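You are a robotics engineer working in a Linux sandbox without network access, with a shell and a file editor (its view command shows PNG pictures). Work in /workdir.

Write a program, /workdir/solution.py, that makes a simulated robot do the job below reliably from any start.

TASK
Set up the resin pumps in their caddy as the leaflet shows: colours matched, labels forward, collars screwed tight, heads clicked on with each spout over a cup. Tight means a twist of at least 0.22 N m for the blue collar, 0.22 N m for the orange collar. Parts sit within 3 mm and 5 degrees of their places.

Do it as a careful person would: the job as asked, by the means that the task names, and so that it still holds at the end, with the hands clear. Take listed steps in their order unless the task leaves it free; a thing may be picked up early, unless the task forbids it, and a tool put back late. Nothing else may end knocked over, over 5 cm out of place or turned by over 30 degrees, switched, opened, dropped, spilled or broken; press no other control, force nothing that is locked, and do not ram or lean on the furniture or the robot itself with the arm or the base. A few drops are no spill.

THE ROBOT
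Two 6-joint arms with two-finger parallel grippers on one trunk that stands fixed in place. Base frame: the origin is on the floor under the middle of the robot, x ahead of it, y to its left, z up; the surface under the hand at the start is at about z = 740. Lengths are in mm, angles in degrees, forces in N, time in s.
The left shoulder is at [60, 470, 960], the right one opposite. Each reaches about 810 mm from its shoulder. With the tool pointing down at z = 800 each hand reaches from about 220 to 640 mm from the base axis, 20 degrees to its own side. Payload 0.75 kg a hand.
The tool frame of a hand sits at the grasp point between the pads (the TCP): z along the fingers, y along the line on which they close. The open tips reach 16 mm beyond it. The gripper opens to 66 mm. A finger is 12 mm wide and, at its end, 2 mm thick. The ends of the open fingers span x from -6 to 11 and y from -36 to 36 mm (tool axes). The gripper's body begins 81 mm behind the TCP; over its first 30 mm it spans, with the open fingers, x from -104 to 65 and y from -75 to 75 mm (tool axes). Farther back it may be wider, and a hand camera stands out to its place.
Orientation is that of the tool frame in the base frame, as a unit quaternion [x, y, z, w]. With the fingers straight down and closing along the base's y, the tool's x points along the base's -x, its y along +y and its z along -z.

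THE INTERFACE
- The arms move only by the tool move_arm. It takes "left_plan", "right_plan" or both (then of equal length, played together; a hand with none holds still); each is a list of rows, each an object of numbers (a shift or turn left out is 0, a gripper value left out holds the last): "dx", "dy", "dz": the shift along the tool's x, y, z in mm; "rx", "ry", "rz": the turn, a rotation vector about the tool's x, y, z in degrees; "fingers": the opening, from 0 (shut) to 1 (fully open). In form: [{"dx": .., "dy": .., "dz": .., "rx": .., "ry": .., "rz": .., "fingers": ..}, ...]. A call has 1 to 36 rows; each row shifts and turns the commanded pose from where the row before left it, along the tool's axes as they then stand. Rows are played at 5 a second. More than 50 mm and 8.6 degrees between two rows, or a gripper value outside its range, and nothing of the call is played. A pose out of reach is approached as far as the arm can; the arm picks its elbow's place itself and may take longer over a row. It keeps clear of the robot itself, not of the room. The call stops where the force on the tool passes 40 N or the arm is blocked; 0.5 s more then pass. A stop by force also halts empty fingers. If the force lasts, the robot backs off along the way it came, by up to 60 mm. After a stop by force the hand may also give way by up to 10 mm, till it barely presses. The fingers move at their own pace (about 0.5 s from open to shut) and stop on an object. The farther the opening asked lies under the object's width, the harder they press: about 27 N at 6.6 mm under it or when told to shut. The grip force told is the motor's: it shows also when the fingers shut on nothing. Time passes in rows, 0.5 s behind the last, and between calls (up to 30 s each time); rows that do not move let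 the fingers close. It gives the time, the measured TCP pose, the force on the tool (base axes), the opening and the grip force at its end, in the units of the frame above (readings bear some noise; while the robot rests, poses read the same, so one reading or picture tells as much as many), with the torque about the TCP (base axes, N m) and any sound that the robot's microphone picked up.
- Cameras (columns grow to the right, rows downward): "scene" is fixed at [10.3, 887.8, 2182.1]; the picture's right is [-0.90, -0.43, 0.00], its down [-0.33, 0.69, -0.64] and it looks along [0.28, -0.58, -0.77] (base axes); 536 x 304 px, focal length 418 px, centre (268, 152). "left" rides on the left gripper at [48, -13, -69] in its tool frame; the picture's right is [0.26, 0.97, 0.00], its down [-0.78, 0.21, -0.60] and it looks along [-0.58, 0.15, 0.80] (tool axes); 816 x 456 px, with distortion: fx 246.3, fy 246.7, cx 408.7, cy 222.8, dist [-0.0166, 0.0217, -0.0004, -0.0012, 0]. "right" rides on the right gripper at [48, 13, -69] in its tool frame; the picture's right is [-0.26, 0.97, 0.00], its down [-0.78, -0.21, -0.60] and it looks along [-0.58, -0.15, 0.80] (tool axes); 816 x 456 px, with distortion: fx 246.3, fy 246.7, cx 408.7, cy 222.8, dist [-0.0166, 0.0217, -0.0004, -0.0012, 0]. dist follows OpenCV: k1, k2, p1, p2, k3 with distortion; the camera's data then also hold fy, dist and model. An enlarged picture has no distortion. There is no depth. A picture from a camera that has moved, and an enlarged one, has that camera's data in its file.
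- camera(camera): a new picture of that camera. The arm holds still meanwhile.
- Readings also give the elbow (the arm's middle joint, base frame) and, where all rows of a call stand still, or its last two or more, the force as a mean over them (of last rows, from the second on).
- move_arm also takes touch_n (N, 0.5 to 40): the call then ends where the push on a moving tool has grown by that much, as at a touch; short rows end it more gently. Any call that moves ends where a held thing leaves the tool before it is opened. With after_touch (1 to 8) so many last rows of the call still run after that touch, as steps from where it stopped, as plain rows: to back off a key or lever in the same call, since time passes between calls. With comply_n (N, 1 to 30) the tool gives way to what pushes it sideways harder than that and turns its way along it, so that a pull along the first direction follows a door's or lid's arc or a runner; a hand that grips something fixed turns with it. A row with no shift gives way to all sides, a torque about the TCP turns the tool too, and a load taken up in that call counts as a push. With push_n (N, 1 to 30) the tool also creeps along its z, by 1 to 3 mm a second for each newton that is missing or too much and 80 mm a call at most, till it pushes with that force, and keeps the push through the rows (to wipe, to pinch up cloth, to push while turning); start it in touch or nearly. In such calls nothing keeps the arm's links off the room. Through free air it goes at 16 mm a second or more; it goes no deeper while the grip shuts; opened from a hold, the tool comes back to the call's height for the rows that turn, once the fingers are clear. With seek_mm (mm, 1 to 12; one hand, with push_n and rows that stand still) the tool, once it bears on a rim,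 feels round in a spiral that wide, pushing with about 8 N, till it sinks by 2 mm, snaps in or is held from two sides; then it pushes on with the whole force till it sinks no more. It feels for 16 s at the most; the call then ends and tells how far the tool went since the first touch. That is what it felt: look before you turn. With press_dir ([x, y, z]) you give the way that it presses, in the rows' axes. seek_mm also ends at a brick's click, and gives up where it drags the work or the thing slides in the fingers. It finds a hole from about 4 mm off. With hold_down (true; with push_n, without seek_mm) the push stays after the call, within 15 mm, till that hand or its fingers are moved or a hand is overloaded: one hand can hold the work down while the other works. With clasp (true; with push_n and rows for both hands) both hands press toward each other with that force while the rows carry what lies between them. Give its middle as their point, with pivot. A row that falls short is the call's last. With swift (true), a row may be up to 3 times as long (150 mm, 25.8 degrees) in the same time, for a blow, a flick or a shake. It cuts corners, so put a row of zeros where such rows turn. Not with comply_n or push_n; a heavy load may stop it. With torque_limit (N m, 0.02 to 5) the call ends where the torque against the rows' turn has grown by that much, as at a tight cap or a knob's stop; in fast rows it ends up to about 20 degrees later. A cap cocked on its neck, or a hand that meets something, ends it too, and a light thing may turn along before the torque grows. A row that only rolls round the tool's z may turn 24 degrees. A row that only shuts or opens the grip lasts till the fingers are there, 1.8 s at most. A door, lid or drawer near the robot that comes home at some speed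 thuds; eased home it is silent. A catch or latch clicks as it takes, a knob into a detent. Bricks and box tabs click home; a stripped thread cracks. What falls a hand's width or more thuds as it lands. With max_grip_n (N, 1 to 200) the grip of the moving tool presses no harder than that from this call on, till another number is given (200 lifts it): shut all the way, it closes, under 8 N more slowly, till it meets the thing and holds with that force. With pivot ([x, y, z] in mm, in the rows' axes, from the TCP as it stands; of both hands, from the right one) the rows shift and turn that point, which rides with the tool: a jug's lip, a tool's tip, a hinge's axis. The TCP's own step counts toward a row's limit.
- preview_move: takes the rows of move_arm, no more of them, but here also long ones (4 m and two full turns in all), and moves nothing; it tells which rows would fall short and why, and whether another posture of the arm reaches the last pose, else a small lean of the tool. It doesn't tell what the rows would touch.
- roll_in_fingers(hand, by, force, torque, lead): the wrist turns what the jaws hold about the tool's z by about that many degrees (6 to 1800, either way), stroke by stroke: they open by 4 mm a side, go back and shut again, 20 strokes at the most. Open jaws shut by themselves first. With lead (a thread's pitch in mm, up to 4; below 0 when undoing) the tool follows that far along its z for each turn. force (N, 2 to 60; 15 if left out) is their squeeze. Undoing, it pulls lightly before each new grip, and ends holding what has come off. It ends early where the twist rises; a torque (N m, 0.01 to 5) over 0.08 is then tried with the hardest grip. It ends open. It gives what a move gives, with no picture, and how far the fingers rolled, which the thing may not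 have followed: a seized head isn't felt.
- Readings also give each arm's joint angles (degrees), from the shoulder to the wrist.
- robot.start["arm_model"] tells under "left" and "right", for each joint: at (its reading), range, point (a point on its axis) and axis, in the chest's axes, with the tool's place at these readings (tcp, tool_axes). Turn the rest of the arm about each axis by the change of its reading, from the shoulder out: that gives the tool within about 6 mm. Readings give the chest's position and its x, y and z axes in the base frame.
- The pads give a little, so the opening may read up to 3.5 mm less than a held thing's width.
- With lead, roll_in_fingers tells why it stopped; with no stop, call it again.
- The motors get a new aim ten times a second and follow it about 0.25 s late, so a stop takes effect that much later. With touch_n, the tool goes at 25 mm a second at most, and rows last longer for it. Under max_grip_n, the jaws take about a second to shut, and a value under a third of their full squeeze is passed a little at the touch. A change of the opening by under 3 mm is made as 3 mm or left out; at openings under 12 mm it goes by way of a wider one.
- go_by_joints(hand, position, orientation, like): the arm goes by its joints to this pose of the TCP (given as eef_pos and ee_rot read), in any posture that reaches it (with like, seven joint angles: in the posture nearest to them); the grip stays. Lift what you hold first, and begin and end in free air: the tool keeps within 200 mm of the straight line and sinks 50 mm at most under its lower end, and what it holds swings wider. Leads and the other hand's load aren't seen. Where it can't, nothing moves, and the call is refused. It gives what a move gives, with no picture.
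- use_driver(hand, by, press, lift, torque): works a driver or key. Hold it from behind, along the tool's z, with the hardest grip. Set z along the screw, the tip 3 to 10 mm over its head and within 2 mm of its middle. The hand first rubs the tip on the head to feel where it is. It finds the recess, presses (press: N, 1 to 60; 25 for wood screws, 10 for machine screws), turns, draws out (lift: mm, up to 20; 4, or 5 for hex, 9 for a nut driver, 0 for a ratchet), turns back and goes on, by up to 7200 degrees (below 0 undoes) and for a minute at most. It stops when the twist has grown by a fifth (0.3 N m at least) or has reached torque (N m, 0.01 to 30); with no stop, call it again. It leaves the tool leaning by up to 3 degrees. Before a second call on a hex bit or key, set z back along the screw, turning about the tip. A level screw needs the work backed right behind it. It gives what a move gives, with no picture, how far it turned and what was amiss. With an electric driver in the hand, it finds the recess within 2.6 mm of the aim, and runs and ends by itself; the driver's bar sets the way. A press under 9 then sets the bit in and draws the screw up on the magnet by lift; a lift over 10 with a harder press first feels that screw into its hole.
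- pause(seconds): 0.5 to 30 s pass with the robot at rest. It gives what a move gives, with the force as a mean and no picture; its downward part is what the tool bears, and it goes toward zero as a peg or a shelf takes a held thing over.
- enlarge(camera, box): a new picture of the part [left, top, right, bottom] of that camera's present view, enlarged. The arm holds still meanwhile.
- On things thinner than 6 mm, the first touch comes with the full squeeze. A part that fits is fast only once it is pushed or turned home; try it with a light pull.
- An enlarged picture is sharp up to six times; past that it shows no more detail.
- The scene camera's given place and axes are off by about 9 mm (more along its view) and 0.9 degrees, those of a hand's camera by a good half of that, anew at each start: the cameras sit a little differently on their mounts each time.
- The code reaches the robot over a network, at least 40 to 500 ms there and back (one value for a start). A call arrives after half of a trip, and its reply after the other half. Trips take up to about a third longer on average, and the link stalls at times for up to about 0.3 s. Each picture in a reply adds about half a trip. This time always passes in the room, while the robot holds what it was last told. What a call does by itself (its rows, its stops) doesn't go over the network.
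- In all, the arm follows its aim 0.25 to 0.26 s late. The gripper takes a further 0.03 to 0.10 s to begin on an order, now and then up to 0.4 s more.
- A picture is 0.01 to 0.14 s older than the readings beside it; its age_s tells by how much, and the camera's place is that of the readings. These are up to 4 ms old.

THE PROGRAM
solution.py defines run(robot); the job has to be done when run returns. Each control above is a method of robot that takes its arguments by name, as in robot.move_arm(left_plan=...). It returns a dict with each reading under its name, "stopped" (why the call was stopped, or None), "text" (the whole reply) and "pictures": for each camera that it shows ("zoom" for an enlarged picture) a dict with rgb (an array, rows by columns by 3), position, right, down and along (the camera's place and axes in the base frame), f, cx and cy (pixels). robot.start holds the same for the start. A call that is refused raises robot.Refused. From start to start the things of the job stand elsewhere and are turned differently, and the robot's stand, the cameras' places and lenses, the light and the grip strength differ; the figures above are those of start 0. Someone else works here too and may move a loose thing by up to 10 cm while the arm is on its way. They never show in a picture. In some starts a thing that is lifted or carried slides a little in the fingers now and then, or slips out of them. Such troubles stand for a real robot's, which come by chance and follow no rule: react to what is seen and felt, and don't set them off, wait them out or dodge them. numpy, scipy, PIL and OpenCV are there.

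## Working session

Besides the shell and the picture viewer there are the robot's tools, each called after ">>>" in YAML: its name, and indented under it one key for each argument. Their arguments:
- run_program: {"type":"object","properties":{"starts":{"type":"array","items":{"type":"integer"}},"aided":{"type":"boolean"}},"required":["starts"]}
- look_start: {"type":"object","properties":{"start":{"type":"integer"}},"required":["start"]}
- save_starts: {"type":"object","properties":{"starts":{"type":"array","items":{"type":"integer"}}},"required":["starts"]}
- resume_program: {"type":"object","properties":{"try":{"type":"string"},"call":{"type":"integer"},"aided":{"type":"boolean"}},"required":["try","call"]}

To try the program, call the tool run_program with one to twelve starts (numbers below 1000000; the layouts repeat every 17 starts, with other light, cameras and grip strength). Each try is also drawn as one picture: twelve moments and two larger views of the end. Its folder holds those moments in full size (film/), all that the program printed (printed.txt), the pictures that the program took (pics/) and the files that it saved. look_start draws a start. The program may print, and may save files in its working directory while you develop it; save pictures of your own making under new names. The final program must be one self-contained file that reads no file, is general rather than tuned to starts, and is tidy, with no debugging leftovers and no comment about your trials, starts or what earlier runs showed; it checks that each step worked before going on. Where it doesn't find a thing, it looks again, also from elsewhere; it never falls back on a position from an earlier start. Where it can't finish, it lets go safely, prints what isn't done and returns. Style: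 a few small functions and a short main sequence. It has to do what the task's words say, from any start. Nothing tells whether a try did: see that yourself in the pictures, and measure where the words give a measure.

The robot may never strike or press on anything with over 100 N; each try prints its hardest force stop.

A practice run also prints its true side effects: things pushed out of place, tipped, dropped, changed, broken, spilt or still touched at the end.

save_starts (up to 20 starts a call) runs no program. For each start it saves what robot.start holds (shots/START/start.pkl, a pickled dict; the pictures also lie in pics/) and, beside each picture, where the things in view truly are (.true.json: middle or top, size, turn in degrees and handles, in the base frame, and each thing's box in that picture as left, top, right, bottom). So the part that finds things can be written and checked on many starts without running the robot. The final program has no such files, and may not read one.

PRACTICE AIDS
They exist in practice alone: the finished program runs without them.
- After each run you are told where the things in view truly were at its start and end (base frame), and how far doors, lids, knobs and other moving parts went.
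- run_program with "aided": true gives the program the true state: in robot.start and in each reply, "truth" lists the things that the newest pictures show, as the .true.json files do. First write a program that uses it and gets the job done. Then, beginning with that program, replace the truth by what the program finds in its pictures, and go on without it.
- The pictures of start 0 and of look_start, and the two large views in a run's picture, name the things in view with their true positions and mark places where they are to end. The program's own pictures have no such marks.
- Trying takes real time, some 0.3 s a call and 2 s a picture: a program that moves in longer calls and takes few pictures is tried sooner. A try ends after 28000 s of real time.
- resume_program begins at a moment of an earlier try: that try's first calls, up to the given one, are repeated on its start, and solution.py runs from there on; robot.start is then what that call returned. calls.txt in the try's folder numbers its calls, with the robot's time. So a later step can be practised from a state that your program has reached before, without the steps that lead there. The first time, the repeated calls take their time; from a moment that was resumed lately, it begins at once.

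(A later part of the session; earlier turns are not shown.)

View /workdir/v/a.png

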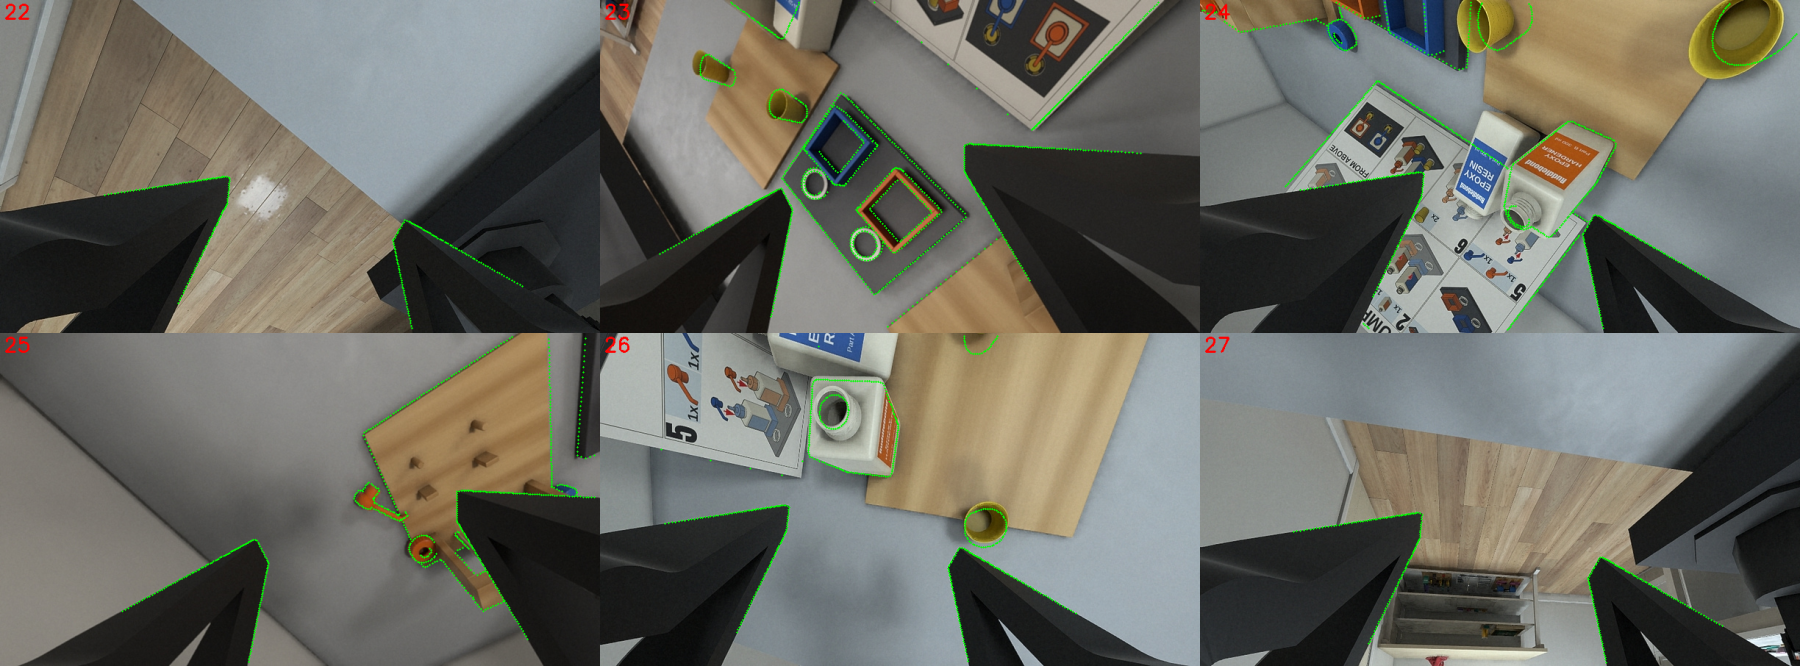

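```bash
cd /workdir; ls; wc -l src/*.py; cat build.sh; ls dev; ls runs 2>/dev/null | tail -5
```

```text
__pycache__
build.sh
dev
pics
runs
shots
solution.py
src
start0
v
   240 src/a_geometry.py
   116 src/b_world.py
   248 src/c_arm.py
   269 src/d_vision.py
   190 src/e_find.py
   167 src/f_plan.py
   191 src/g_look.py
   234 src/h_grip.py
   318 src/i_hands.py
   200 src/j_steps.py
    50 src/z_main.py
  2223 total
#!/bin/bash
# ./build.sh            final program;  ./build.sh dev [main.py]  with hooks
cd /workdir
if [ -z "$1" ]; then cat src/*.py > solution.py
elif [ -n "$2" ]; then cat src/*.py $2 dev/hook.py > solution.py
else cat src/*.py dev/hook.py > solution.py; fi
python3 -m py_compile solution.py && wc -l solution.py
base.py
cad.pkl
cal.py
ed.py
eng0.py
hook.py
kinfit.py
lay.py
ld.py
lg
ls_
m_fric.py
m_head.py
m_screw.py
m_stair.py
m_survey.py
mkres
mont.py
off.py
s1.py
t1.py
t2.py
t3.py
t4.py
t5.py
t6.py
t7.py
t8.py
t9.py
tips.pkl
u1.py
u2.py
u3.py
u4.py
u5.py
w1.py
w10.py
w11.py
w12.py
w13.py
w14.py
w2.py
w3.py
w4.py
w5.py
w6.py
w7.py
w8.py
w9.py
026_start5
026_start6
026_start7
026_start8
026_start9
```

```bash
cd /workdir; cat src/a_geometry.py src/b_world.py
```

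```text
"""Sets up two resin pumps in their caddy: bottles, pumps, collars, heads and cups.

The hand cameras fit solid models to their pictures. One Kalman filter holds the
poses of all things together with the errors of both arms. Grips and paths are
chosen by reach and clearance, and every step is looked at before the next begins.
Lengths are in mm, angles in degrees, forces in N.
"""
import contextlib
import functools
import itertools

import cv2
import numpy as np
from numpy.linalg import inv, norm
from scipy.spatial import ConvexHull, cKDTree
from scipy.spatial.transform import Rotation

TABLE = 740.0
STAND_FRONT, STAND_TOP = 180.0, 835.0
WORK_AREA = ((180, -640), (760, 520))
COLOURS = ("blue", "orange")
UP = np.array([0.0, 0.0, 1.0])


class Trouble(Exception):
    """A step did not go as it should."""


# ---------------------------------------------------------------- rigid motions

def shift(x=0.0, y=0.0, z=0.0):
    """A translation; arrays give a stack of them."""
    offset = np.stack(np.broadcast_arrays(x, y, z), -1)
    T = np.zeros(offset.shape[:-1] + (4, 4)) + np.eye(4)
    T[..., :3, 3] = offset
    return T


def turn(axis, angle):
    """A rotation about "x", "y" or "z"; an array gives a stack of them."""
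    i, j = {"x": (1, 2), "y": (2, 0), "z": (0, 1)}[axis]
    angle = np.radians(angle)
    T = np.zeros(np.shape(angle) + (4, 4)) + np.eye(4)
    T[..., i, i] = T[..., j, j] = np.cos(angle)
    T[..., j, i], T[..., i, j] = np.sin(angle), -np.sin(angle)
    return T


def twist(v):
    """The motion with shift v[:3] and rotation vector v[3:]."""
    T = shift(*v[:3])
    T[:3, :3] = cv2.Rodrigues(np.radians(np.array(v[3:], float)))[0]
    return T


def untwist(T):
    return np.r_[T[:3, 3], Rotation.from_matrix(T[:3, :3]).as_rotvec(degrees=True)]


def adjoint(T):
    """Takes a small twist from the axes of T to the axes in which T is given."""
    A = np.zeros((6, 6))
    A[:3, :3] = A[3:, 3:] = T[:3, :3]
    A[:3, 3:] = np.radians(np.cross(T[:3, 3], T[:3, :3].T).T)
    return A


def carry(T, points):
    """The points moved by T, or by each of a stack."""
    return np.atleast_2d(points) @ np.swapaxes(T[..., :3, :3], -1, -2) + T[..., None, :3, 3]


def unit(v):
    return v / (norm(v, axis=-1, keepdims=True) + 1e-12)


def angle_between(a, b):
    return np.degrees(np.arccos(np.clip((unit(a) * unit(b)).sum(-1), -1, 1)))


def aligning(a, b):
    """The least rotation that takes direction a to direction b."""
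    return twist(np.r_[0, 0, 0, unit(np.cross(a, b) + 1e-12) * angle_between(a, b)])


def blend(A, B, share):
    """The pose that lies this share of the straight way from A to B."""
    return A @ twist(untwist(inv(A) @ B) * share)


def combos(*values):
    """All combinations of the values, as one array for each argument."""
    return np.array(list(itertools.product(*values)), float).T


def yaw_of(T):
    return np.degrees(np.arctan2(T[1, 0], T[0, 0]))


def wrap(angle):
    return (angle + 180) % 360 - 180


# ---------------------------------------------------------------- solid models

def ball_around(points):
    centre = (points.min(0) + points.max(0)) / 2
    return centre, norm(points - centre, axis=1).max()


class Piece:
    """A convex solid of one colour."""

    def __init__(self, corners, colour):
        self.corners, self.colour = np.array(corners, float), colour
        hull = ConvexHull(self.corners)
        self.planes = np.unique(hull.equations.round(4), axis=0)
        self.faces = self.corners[hull.simplices]
        self.centre, self.radius = ball_around(self.corners)

    def skin(self, gap):
        """Points on the surface, about this far apart."""
        points = []
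        for face in self.faces:
            a, b, c = np.roll(face, -norm(face[[1, 2, 0]] - face[[2, 0, 1]], axis=1).argmin(), 0)
            along = np.linspace(0, 1, int(2 * max(norm(b - a), norm(c - a)) / gap) + 2)
            across = np.linspace(0, 1, int(2 * norm(c - b) / gap) + 2)
            points.append(a + along[:, None, None] * (b - a + across[:, None] * (c - b)))
        points = np.vstack([self.corners] + [p.reshape(-1, 3) for p in points])
        return points[np.unique(np.round(points / gap), axis=0, return_index=True)[1]]


def box(xs, ys, zs, colour, bevel=0.0):
    corners = combos(xs, ys, zs).T
    if not bevel:
        return Piece(corners, colour)
    outward = np.sign(corners - corners.mean(0))[:, None]
    rounding = unit(combos((0, 1), (0, 1), (0, 1)).T[1:]) - 1
    return Piece((corners[:, None] + outward * bevel * rounding).reshape(-1, 3), colour)


def lathe(profile, colour, at=np.eye(4), sides=32):
    """A body of revolution about z through the (radius, height) pairs."""
    rings = turn("z", np.arange(sides) * 360 / sides)
    corners = carry(rings, [(1.003 * r, 0, z) for r, z in profile]).reshape(-1, 3)
    return Piece(carry(at, corners), colour)


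def hole(radius, z, at=np.eye(4)):
    return lathe([(radius, z - 0.02), (radius, z + 0.02)], "hole", at)


def rod(start, end, radius, colour, round_end=False):
    way = np.subtract(end, start)
    dome = [(0.87 * radius, norm(way) + 0.5 * radius), (0.5 * radius, norm(way) + 0.87 * radius)]
    profile = [(radius, 0), (radius, norm(way))] + (dome if round_end else [])
    return lathe(profile, colour, shift(*start) @ aligning(UP, way), 20)


POCKET = {"blue": (-55, 28), "orange": (55, 28)}
RING = {"blue": (-55, -34), "orange": (55, -34)}
RACK_HOLE = {"blue": (40, 75, 132), "orange": (-40, 75, 132)}
FINGER = [(16, (-2.3, 7.7), (-0.06, 1.58)), (-22, (-16, 15.3), (3.75, 18.4)),
          (-45, (-26, 28), (5, 28)), (-73, (-20, 20), (5, 30))]
FINGERTIPS = np.array([2.7, 0, 16])
CADDY_FLOOR, POCKET_RIM, BOTTLE_HEIGHT, STEM_TOP = 16, 40, 128, 35.8
BOTTLE_WEIGHT = (0, 0, 55)


def caddy_pieces():
    pieces = [box((-110, 110), (-75, 75), (0, CADDY_FLOOR), "dark", 2)]
    span, height = np.array([-33.5, 33.5]), (CADDY_FLOOR, POCKET_RIM)
    for colour in COLOURS:
        x, y = POCKET[colour]
        for wall in (np.array([-33.5, -28.75]), np.array([28.75, 33.5])):
            pieces += [box(x + wall, y + span, height, colour), box(x + span, y + wall, height, colour)]
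        at = shift(*RING[colour])
        pieces += [lathe([(21, CADDY_FLOOR), (21, 24)], "white", at), hole(16.4, 24, at)]
    return pieces


def board_pieces():
    return [box((-100, 100), (-110, 110), (0, 8), "wood")]


def rack_pieces(*hanging):
    """The pump rack, with the tops of the pumps of these colours."""
    pieces = board_pieces() + [box((-75, 75), (55, 95), (114, 132), "wood")]
    pieces += [Piece(piece.corners + RACK_HOLE[colour], colour) for colour in hanging for piece in pump_pieces(colour)[:3]]
    pieces += [box(xs, (55, 95), (8, 114), "wood") for xs in ((-75, -65), (65, 75))]
    for x in (-15, 60):
        pieces += [lathe([(4, 8), (4, 30)], "wood", shift(x, -54), 12),
                   box((x - 8, x + 8), (-17, -11), (8, 32), "wood")]
    return pieces


def leaflet_pieces():
    return [Piece([(x, y + back, z) for x in (-210, 210) for y, z in ((-96.5, 0), (45, 263))
                   for back in (0, 3)], "paper")]


def bottle_pieces():
    return [box((-28, 28), (-28, 28), (0, 108.5), "cream", 4.4),
            lathe([(13.7, 108.5), (13.7, 125.5), (13.2, BOTTLE_HEIGHT)], "cream"),
            hole(10.4, BOTTLE_HEIGHT)]


def pump_pieces(colour):
    return [lathe([(13, 0), (13, 1.6)], colour), lathe([(7, 1.6), (7, 15)], colour),
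            lathe([(4, 15), (4, 35.3), (3.5, STEM_TOP)], colour),
            lathe([(9, -16), (9, 0)], "tube"), lathe([(3, -120), (3, -16)], "tube", sides=16)]


def collar_pieces(colour):
    return [lathe([(17.85, 0), (17.85, 16.4), (17, 17.5)], colour), hole(7.6, 17.5), hole(14.5, 0)]


def head_pieces(colour):
    return [lathe([(8.5, 0), (8.5, 12.5)], colour), hole(5.1, 0),
            lathe([(8.5, 12.5), (13, 15.4), (13, 21.5), (11.8, 25)], colour),
            rod((8, 0, 20.2), (58.2, 0, 18), 3.5, colour, round_end=True),
            rod((58.2, 0, 18), (62.4, 0, 7.8), 3.5, colour)]


def cup_pieces():
    return [lathe([(13.8, 0), (19, 42.3)], "yellow")]


def hand_pieces(side, opening):
    """Fingers, rail, motor, wrist, camera and housing of the hand on this side of the robot."""
    housing = [(x, y, z) for y in (-23, 23) for x, z in ((-100, -102), (-114, -126), (-74, -153), (-56, -122))]
    pieces = [box((-22, 26), (-75, 75), (-99, -73), "robot"), box((-60, 24), (-25, 25), (-142, -99), "robot"),
              lathe([(36, -230), (36, -142)], "robot", sides=8), Piece(housing, "robot"),
              box((40, 65), (-13 * side - 12, -13 * side + 12), (-92, -70), "robot")]
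    for sign in (-1, 1):
        sections = [[(x, sign * (y + opening / 2), z) for x in xs for y in ys] for z, xs, ys in FINGER]
        pieces += [Piece(sections[0] + sections[1], "finger"), Piece(sum(sections[1:], []), "robot")]
    return pieces


# ---------------------------------------------------------------- what is known of the world

class World:
    """The robot, the things, and the covariance of all that is estimated."""

    def begin(self, robot):
        self.robot, self.frames, self.things, self.arms = robot, [], [], []
        self.covariance, self.snaps = np.zeros((0, 0)), 0

    def enrol(self, frame, spread):
        """Adds the frame's unknowns to the filter and gives their place in it."""
        count = len(self.covariance)
        self.frames.append(frame)
        self.covariance = np.pad(self.covariance, (0, len(spread)))
        block = slice(count, count + len(spread))
        self.covariance[block, block] = np.diag(np.square(spread))
        return block

    def fuse(self, residual, noise):
        """An iterated Kalman update; residual() gives the misfit and its Jacobian."""
        P, done = self.covariance, np.zeros(len(self.covariance))
        for _ in range(3):
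            misfit, H = residual()
            gain = np.linalg.solve(H @ P @ H.T + noise, H @ P).T
            step = gain @ (H @ done - misfit) - done
            for frame in self.frames:
                frame.nudge(step[frame.block])
            done += step
        P = P - gain @ H @ P
        self.covariance = (P + P.T) / 2

    def all(self, *kinds):
        return [thing for thing in self.things if thing.kind in kinds]

    def one(self, kind, colour=None):
        return next(thing for thing in self.all(kind) if thing.colour == colour)

    def solids(self, *without):
        """Everything with a known place that can hide or be hit."""
        things = self.things + [arm.hand for arm in self.arms]
        return [thing for thing in things if thing.known and thing not in without]


world = World()


class Frame:
    """A pose that is estimated relative to a parent, or to the robot's base."""

    def __init__(self, parent, local, spread):
        self.parent, self.local = parent, local
        self.block = world.enrol(self, spread)

    def pose(self):
        return self.parent.pose() @ self.local if self.parent else self.local

    def jacobian(self):
        """How the pose moves, in base axes, with each unknown of the filter."""
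        J = self.parent.jacobian() if self.parent else np.zeros((6, len(world.covariance)))
        J[:, self.block] = adjoint(self.pose())
        return J

    def nudge(self, step):
        self.local = self.local @ twist(step)


def spread(mm, degrees):
    return np.repeat([mm, degrees], 3).astype(float)


class Thing(Frame):
    """A body made of convex pieces."""

    def __init__(self, kind, pieces, colour=None):
        super().__init__(None, np.eye(4), np.zeros(6))
        self.kind, self.colour, self.known = kind, colour, False
        self.fast = False  # screwed tight or clicked on
        self.seats = {}  # for each thing that it might have dropped into: its pose on that
        self.labels = np.zeros((4, 3))  # of a bottle: how often each face showed blue, orange or blank
        self.shape(pieces)

    def shape(self, pieces):
        self.pieces, self.corners = pieces, np.vstack([piece.corners for piece in pieces])
        self.centre, self.radius = ball_around(self.corners)
        self.cloud = np.vstack([piece.skin(3 + self.radius / 50) for piece in pieces])

    def __str__(self):
        return f"{self.colour} {self.kind}" if self.colour else self.kind

    def middle(self):
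        return carry(self.pose(), self.centre)[0]

    def marks(self, count, margin=0.0):
        """Some points on the thing, in the base frame, or this much farther out."""
        points = self.cloud[::len(self.cloud) // count + 1]
        return carry(self.pose(), points + margin * unit(points - self.centre))

    def pivot(self):
        """The frame about which the thing would slide and tip: the hand that holds it, or its own middle."""
        return inv(self.local) if self.parent in world.arms else shift(*self.centre)

    def covariance(self, doubt):
        A = adjoint(self.pivot())
        return A @ np.diag(np.square(doubt)) @ A.T

    def loosen(self, doubt):
        """The thing may have moved by so much along and about the axes of its pivot."""
        world.covariance[self.block, self.block] += self.covariance(doubt)

    def put(self, T, doubt, parent=None):
        """Takes the thing to be at T and to go with parent, whatever was believed before."""
        self.parent, self.local, self.known = parent, inv(parent.pose()) @ T if parent else T, True
        world.covariance[self.block, :] = world.covariance[:, self.block] = 0
        self.loosen(doubt)
```

```bash
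cd /workdir; cat src/c_arm.py
```

```text
# ---------------------------------------------------------------- the arms

UPPER_ARM, FOREARM, HAND = (59.55, 300.0), 300.0, 199.7
JOINT_LIMITS = np.array([[-120, -100, 6, -171, -101, -171], [120, 66, 174, 171, 122, 171]])
JOINT_PLAY = np.array([0.24, 0.65, 0.34, 0.08, 0.1, 0.25])
JOINT_STIFFNESS = np.radians([43, 265, 227, 78, 37, 10.4])
FULL_OPENING = 66.0
FLANGE = turn("y", 90)


class Arm:
    """One arm, with the errors of its joint readings as unknowns of the filter.

    Each joint has a fixed offset and one that wanders with the posture, and
    shoulder, elbow and wrist sag under the weight that they hold out.
    """
    OFFSET, WANDER, SAG = [0.8, 1.0, 1.2, 2.5, 2.5, 2.5], [0.08, 0.12, 0.12, 0.2, 0.2, 0.2], [0.5] * 3

    def __init__(self, name, side):
        self.name, self.side = name, side
        self.shoulder = np.array([60.0, 470 * side, 960])
        self.block = world.enrol(self, self.OFFSET + self.WANDER + self.SAG)
        self.errors = np.zeros(15)
        right, along = np.array([0.2555 * side, 0.9668, 0]), unit(np.array([-0.5763, 0.1523 * side, 0.8029]))
        right = unit(right - along * (along @ right))
        self.mount = shift(47.7, -12.6 * side, -68.9)
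        self.mount[:3, :3] = np.c_[right, np.cross(along, right), along]
        self.camera = Frame(self, self.mount, spread(4.5, 0.5))
        self.hand = Thing("hand", hand_pieces(side, FULL_OPENING))
        self.hand.put(np.eye(4), np.zeros(6))
        self.hand.parent, self.opening = self, FULL_OPENING
        self.held = self.width = self.readings = self.grey = None
        self.play, self.lead = JOINT_PLAY, np.zeros(6)
        self.note(world.robot.start)

    def links(self, q):
        """The frames of the six joints and of the tool, at angles q or a stack of them."""
        q = np.moveaxis(q, -1, 0)
        waist = shift(*self.shoulder) @ turn("z", q[0])
        shoulder = waist @ turn("y", q[1])
        elbow = shoulder @ shift(UPPER_ARM[0], 0, UPPER_ARM[1]) @ turn("y", q[2] - 90)
        roll = elbow @ shift(FOREARM) @ turn("x", q[3])
        bend = roll @ turn("y", q[4])
        spin = bend @ turn("x", q[5])
        return waist, shoulder, elbow, roll, bend, spin, spin @ shift(HAND) @ FLANGE

    def forward(self, q):
        return self.links(q)[-1]

    def inverse(self, T, bend):
        """The joint angles for tool poses T with the wrist bent to that side (1 or -1)."""
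        x, y, z = np.moveaxis(T[..., :3, 3] - HAND * T[..., :3, 2] - self.shoulder, -1, 0)
        upper, span = np.hypot(*UPPER_ARM), np.sqrt(x * x + y * y + z * z)
        with np.errstate(invalid="ignore"):
            lift = np.arccos((upper ** 2 + span ** 2 - FOREARM ** 2) / (2 * upper * span))
            fold = np.arccos((span ** 2 - upper ** 2 - FOREARM ** 2) / (2 * upper * FOREARM))
        rise = np.arctan2(z, np.hypot(x, y)) + lift
        waist, pitch = np.degrees(np.arctan2(y, x)), np.degrees(fold - rise)
        shoulder = np.degrees(np.arctan2(*UPPER_ARM[::-1]) - rise)
        M = turn("y", -pitch) @ turn("z", -waist) @ T @ FLANGE.T
        wrist = [np.arctan2(bend * M[..., 1, 0], -bend * M[..., 2, 0]), bend * np.arccos(M[..., 0, 0].clip(-1, 1)),
                 np.arctan2(bend * M[..., 0, 1], bend * M[..., 0, 2])]
        return np.stack([waist, shoulder, pitch + 90 - shoulder, *np.degrees(wrist)], -1)

    def error_map(self, q):
        """How the unknowns make up the error of each joint reading."""
        links = self.links(q)
        lever = [(links[-1][:3, 3] - links[j][:3, 3]) @ np.cross(links[j][:3, 1], UP) for j in (1, 2, 4)]
        sag = np.zeros((6, 3))
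        sag[(1, 2, 4), (0, 1, 2)] = np.divide(lever, (600, 400, HAND))
        return np.c_[np.eye(6), np.eye(6), sag]

    def joints(self):
        """The true joint angles, as far as they are known."""
        return self.readings + self.to_joints @ self.errors

    def pose(self):
        if self.true_pose is None:
            self.true_pose = self.forward(self.joints()) @ self.leftover
        return self.true_pose

    def screws(self, at=(0, 0, 0)):
        """How a degree of each joint shifts this point and turns the tool, in base axes."""
        links = shift(*np.negative(at)) @ self.links(self.joints())
        return np.transpose([adjoint(T)[:, axis] for T, axis in zip(links, (5, 4, 4, 3, 4, 3))])

    def jacobian(self):
        J = np.zeros((6, len(world.covariance)))
        J[:, self.block] = self.screws() @ self.to_joints
        return J

    def nudge(self, step):
        self.errors, self.true_pose = self.errors + step, None

    def note(self, reply):
        """Takes in the readings of a reply."""
        angles = np.delete(reply[self.name + "_joint angles"], 2) * np.array([-self.side, 1, 1] + [-self.side, 1, -self.side])
        if self.readings is not None:
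            self.let_wander(norm(angles - self.readings))
        self.readings, self.to_joints = angles, self.error_map(angles)
        self.force, self.torque = np.array(reply[self.name + "_force"]), np.array(reply[self.name + "_ft_torque"])
        if abs(reply[self.name + "_gripper_width"] - self.opening) > 0.3:
            self.opening = reply[self.name + "_gripper_width"]
            self.hand.shape(hand_pieces(self.side, self.opening))
        T = shift(*reply[self.name + "_eef_pos"])
        T[:3, :3] = Rotation.from_quat(reply[self.name + "_ee_rot"]).as_matrix()
        self.note_pose(T)

    def note_pose(self, T):
        self.leftover, self.true_pose = inv(self.forward(self.readings)) @ T, None

    def let_wander(self, travel):
        keep, P = np.exp(-travel / 90), world.covariance
        rows = np.arange(6, 12) + self.block.start
        P[rows, :] *= keep
        P[:, rows] *= keep
        P[rows, rows] += (1 - keep ** 2) * np.square(self.WANDER)
        self.errors[6:12] *= keep

    def friction(self):
        """How far the aim must lead each joint to move it; the shoulder needs more the more it bears."""
        load = self.to_joints[1, 12] * (1.2 if self.held and self.held.kind == "bottle" else 1)
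        return self.play * (1, 0.25 + 0.85 * load, 1, 1, 1, 1)

    def learn_play(self, lead, moved, short):
        """After a move: how far the aim now leads each joint, and how much lead a joint needs to turn back."""
        turned = (lead * self.lead < -self.friction() ** 2 / 2) & (norm(moved) < 15)
        self.play = self.play + 0.15 * turned * np.clip(short * np.sign(lead), -0.4, 0.4)
        self.play = np.clip(self.play, 0.6 * JOINT_PLAY, 1.6 * JOINT_PLAY)
        self.lead = np.clip(np.where(np.abs(moved) > 0.15, 2 * lead, lead + short), -self.friction(), self.friction())

    def other(self):
        return next(arm for arm in world.arms if arm is not self)


def command(name, **arguments):
    """Calls a control of the robot and takes in its readings."""
    try:
        reply = getattr(world.robot, name)(**arguments)
    except world.robot.Refused as refusal:
        raise Trouble(f"{name} was refused: {refusal}") from None
    for arm in world.arms:
        arm.note(reply)
    world.snaps += "snap" in str(reply.get("heard"))
    return reply


def rows_through(poses, mm, degrees):
    """Rows for move_arm that lead along the poses in steps no longer than given."""
    steps = np.array([untwist(inv(A) @ B) for A, B in zip(poses, poses[1:])])
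    time = np.r_[0, np.cumsum(np.maximum(norm(steps[:, :3], axis=1) / mm, norm(steps[:, 3:], axis=1) / degrees) + 1e-6)]
    marks = np.interp(np.linspace(0, time[-1], int(time[-1]) + 2), time, np.arange(len(poses)))
    stops = [poses[k] @ twist(steps[k] * (mark - k)) for mark in marks for k in [min(int(mark), len(steps) - 1)]]
    return [dict(zip(("dx", "dy", "dz", "rx", "ry", "rz"), untwist(inv(A) @ B).tolist()))
            for A, B in zip(stops, stops[1:])]


def play(arm, aims, mm, degrees, opening=None, **options):
    """Takes the arm's aim through these joint angles, counted from the first; gives the last reply."""
    rows = rows_through(arm.forward(np.array(aims)), mm, degrees) + [{}] * 2
    if opening is not None:
        rows[0]["fingers"] = float(np.clip(opening / FULL_OPENING, 0, 1))
    for first in range(0, len(rows), 36):
        reply = command("move_arm", **{arm.name + "_plan": rows[first:first + 36]}, **options)
        if reply["stopped"]:
            arm.lead = np.zeros(6)
            break
    return reply


def follow(arm, path, mm=35, degrees=8, **options):
    """Moves through these joint angles, leading each joint by its play; gives why it stopped."""
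    start, readings, lead = arm.joints(), arm.readings, arm.lead
    aims, reached = [readings + lead], start
    for q in path:
        moves = np.abs(q - reached) > arm.play / 4
        lead, reached = np.where(moves, np.sign(q - reached) * arm.friction(), lead), np.where(moves, q, reached)
        aims.append(reached - start + readings + lead - (arm.error_map(q) - arm.to_joints) @ arm.errors)
    stopped = play(arm, aims, mm, degrees, **options)["stopped"]
    if not stopped:
        arm.learn_play(lead, arm.readings - readings, aims[-1] - lead - arm.readings)
    return stopped


def strain_by(arm, change):
    """Changes the aim of each joint by so much, so that a tool that is held up presses more or less."""
    return play(arm, [arm.readings, arm.readings + change], 5, 2)


def straight_path(arm, start, goal):
    """The joint angles that take the tool straight from joint angles start to pose goal."""
    T = arm.forward(start)
    way = untwist(inv(T) @ goal)
    count = int(norm(way[:3]) / 5 + norm(way[3:]) / 3) + 1
    path = arm.inverse(np.array([T @ twist(way * (k + 1) / count) for k in range(count)]), np.sign(start[4]))
    smooth = np.abs(np.diff(np.vstack([start, path]), axis=0)).max() < 30
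    if not (smooth and np.all((path > JOINT_LIMITS[0] - 3) & (path < JOINT_LIMITS[1] + 3))):
        raise Trouble(f"the {arm.name} arm cannot go straight there")
    return path


def slide(arm, goal, mm=15, **options):
    """Moves the tool straight to a pose; gives why it stopped on the way, if it did."""
    return follow(arm, straight_path(arm, arm.joints(), goal @ inv(arm.leftover)), mm, 6, **options)


def settle(arm, goal, tolerance, point=(0, 0, 0), tries=6, blocked=np.inf):
    """Corrects the pose till this point of the tool is where goal puts it; gives the distance that is left."""
    for done in range(tries + 1):
        miss = norm(carry(arm.pose(), point) - carry(goal, point))
        there = miss < tolerance and norm(untwist(inv(goal) @ arm.pose())[3:]) < max(tolerance, 1.5)
        if there or done == tries or done > 1 and miss > blocked:
            return miss
        if slide(arm, goal, 10):
            raise Trouble(f"the {arm.name} hand ran into something")


def fine_step(arm, point, move, rotation=(0, 0, 0), weights=(4, 4, 4), sinking=False):
    """Joint angles that move a point of the tool a little by the wrist alone, or by the sinking shoulder too.

    Waist and elbow stay as they are, since they start with a jerk.
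    """
    slopes, weights = arm.screws(carry(arm.pose(), point)[0]), np.r_[weights, 1, 1, 1]
    used, step = [1, 3, 4, 5] if sinking else [3, 4, 5], np.zeros(6)
    step[used] = np.linalg.lstsq(weights[:, None] * slopes[:, used], weights * np.r_[move, rotation], None)[0]
    step[1] = max(step[1], 0)
    return arm.joints() + step


def centre(arm, goal):
    """Brings the tool's axis through the origin of goal, by the wrist alone."""
    for _ in range(3):
        miss = goal[:3, 3] - arm.pose()[:3, 3]
        if norm(miss @ arm.pose()[:3, :2]) > 1.2:
            follow(arm, [fine_step(arm, (0, 0, 0), 0.8 * miss)])


def relax(arm):
    """Gives way to whatever the hand pushes against."""
    command("move_arm", **{arm.name + "_plan": [{}] * 6}, comply_n=1)
    arm.lead = np.zeros(6)


def set_fingers(arm, opening, **options):
    rows = [{"fingers": float(np.clip(opening / FULL_OPENING, 0, 1))}, {}]
    command("move_arm", **{arm.name + "_plan": rows}, **options)
```

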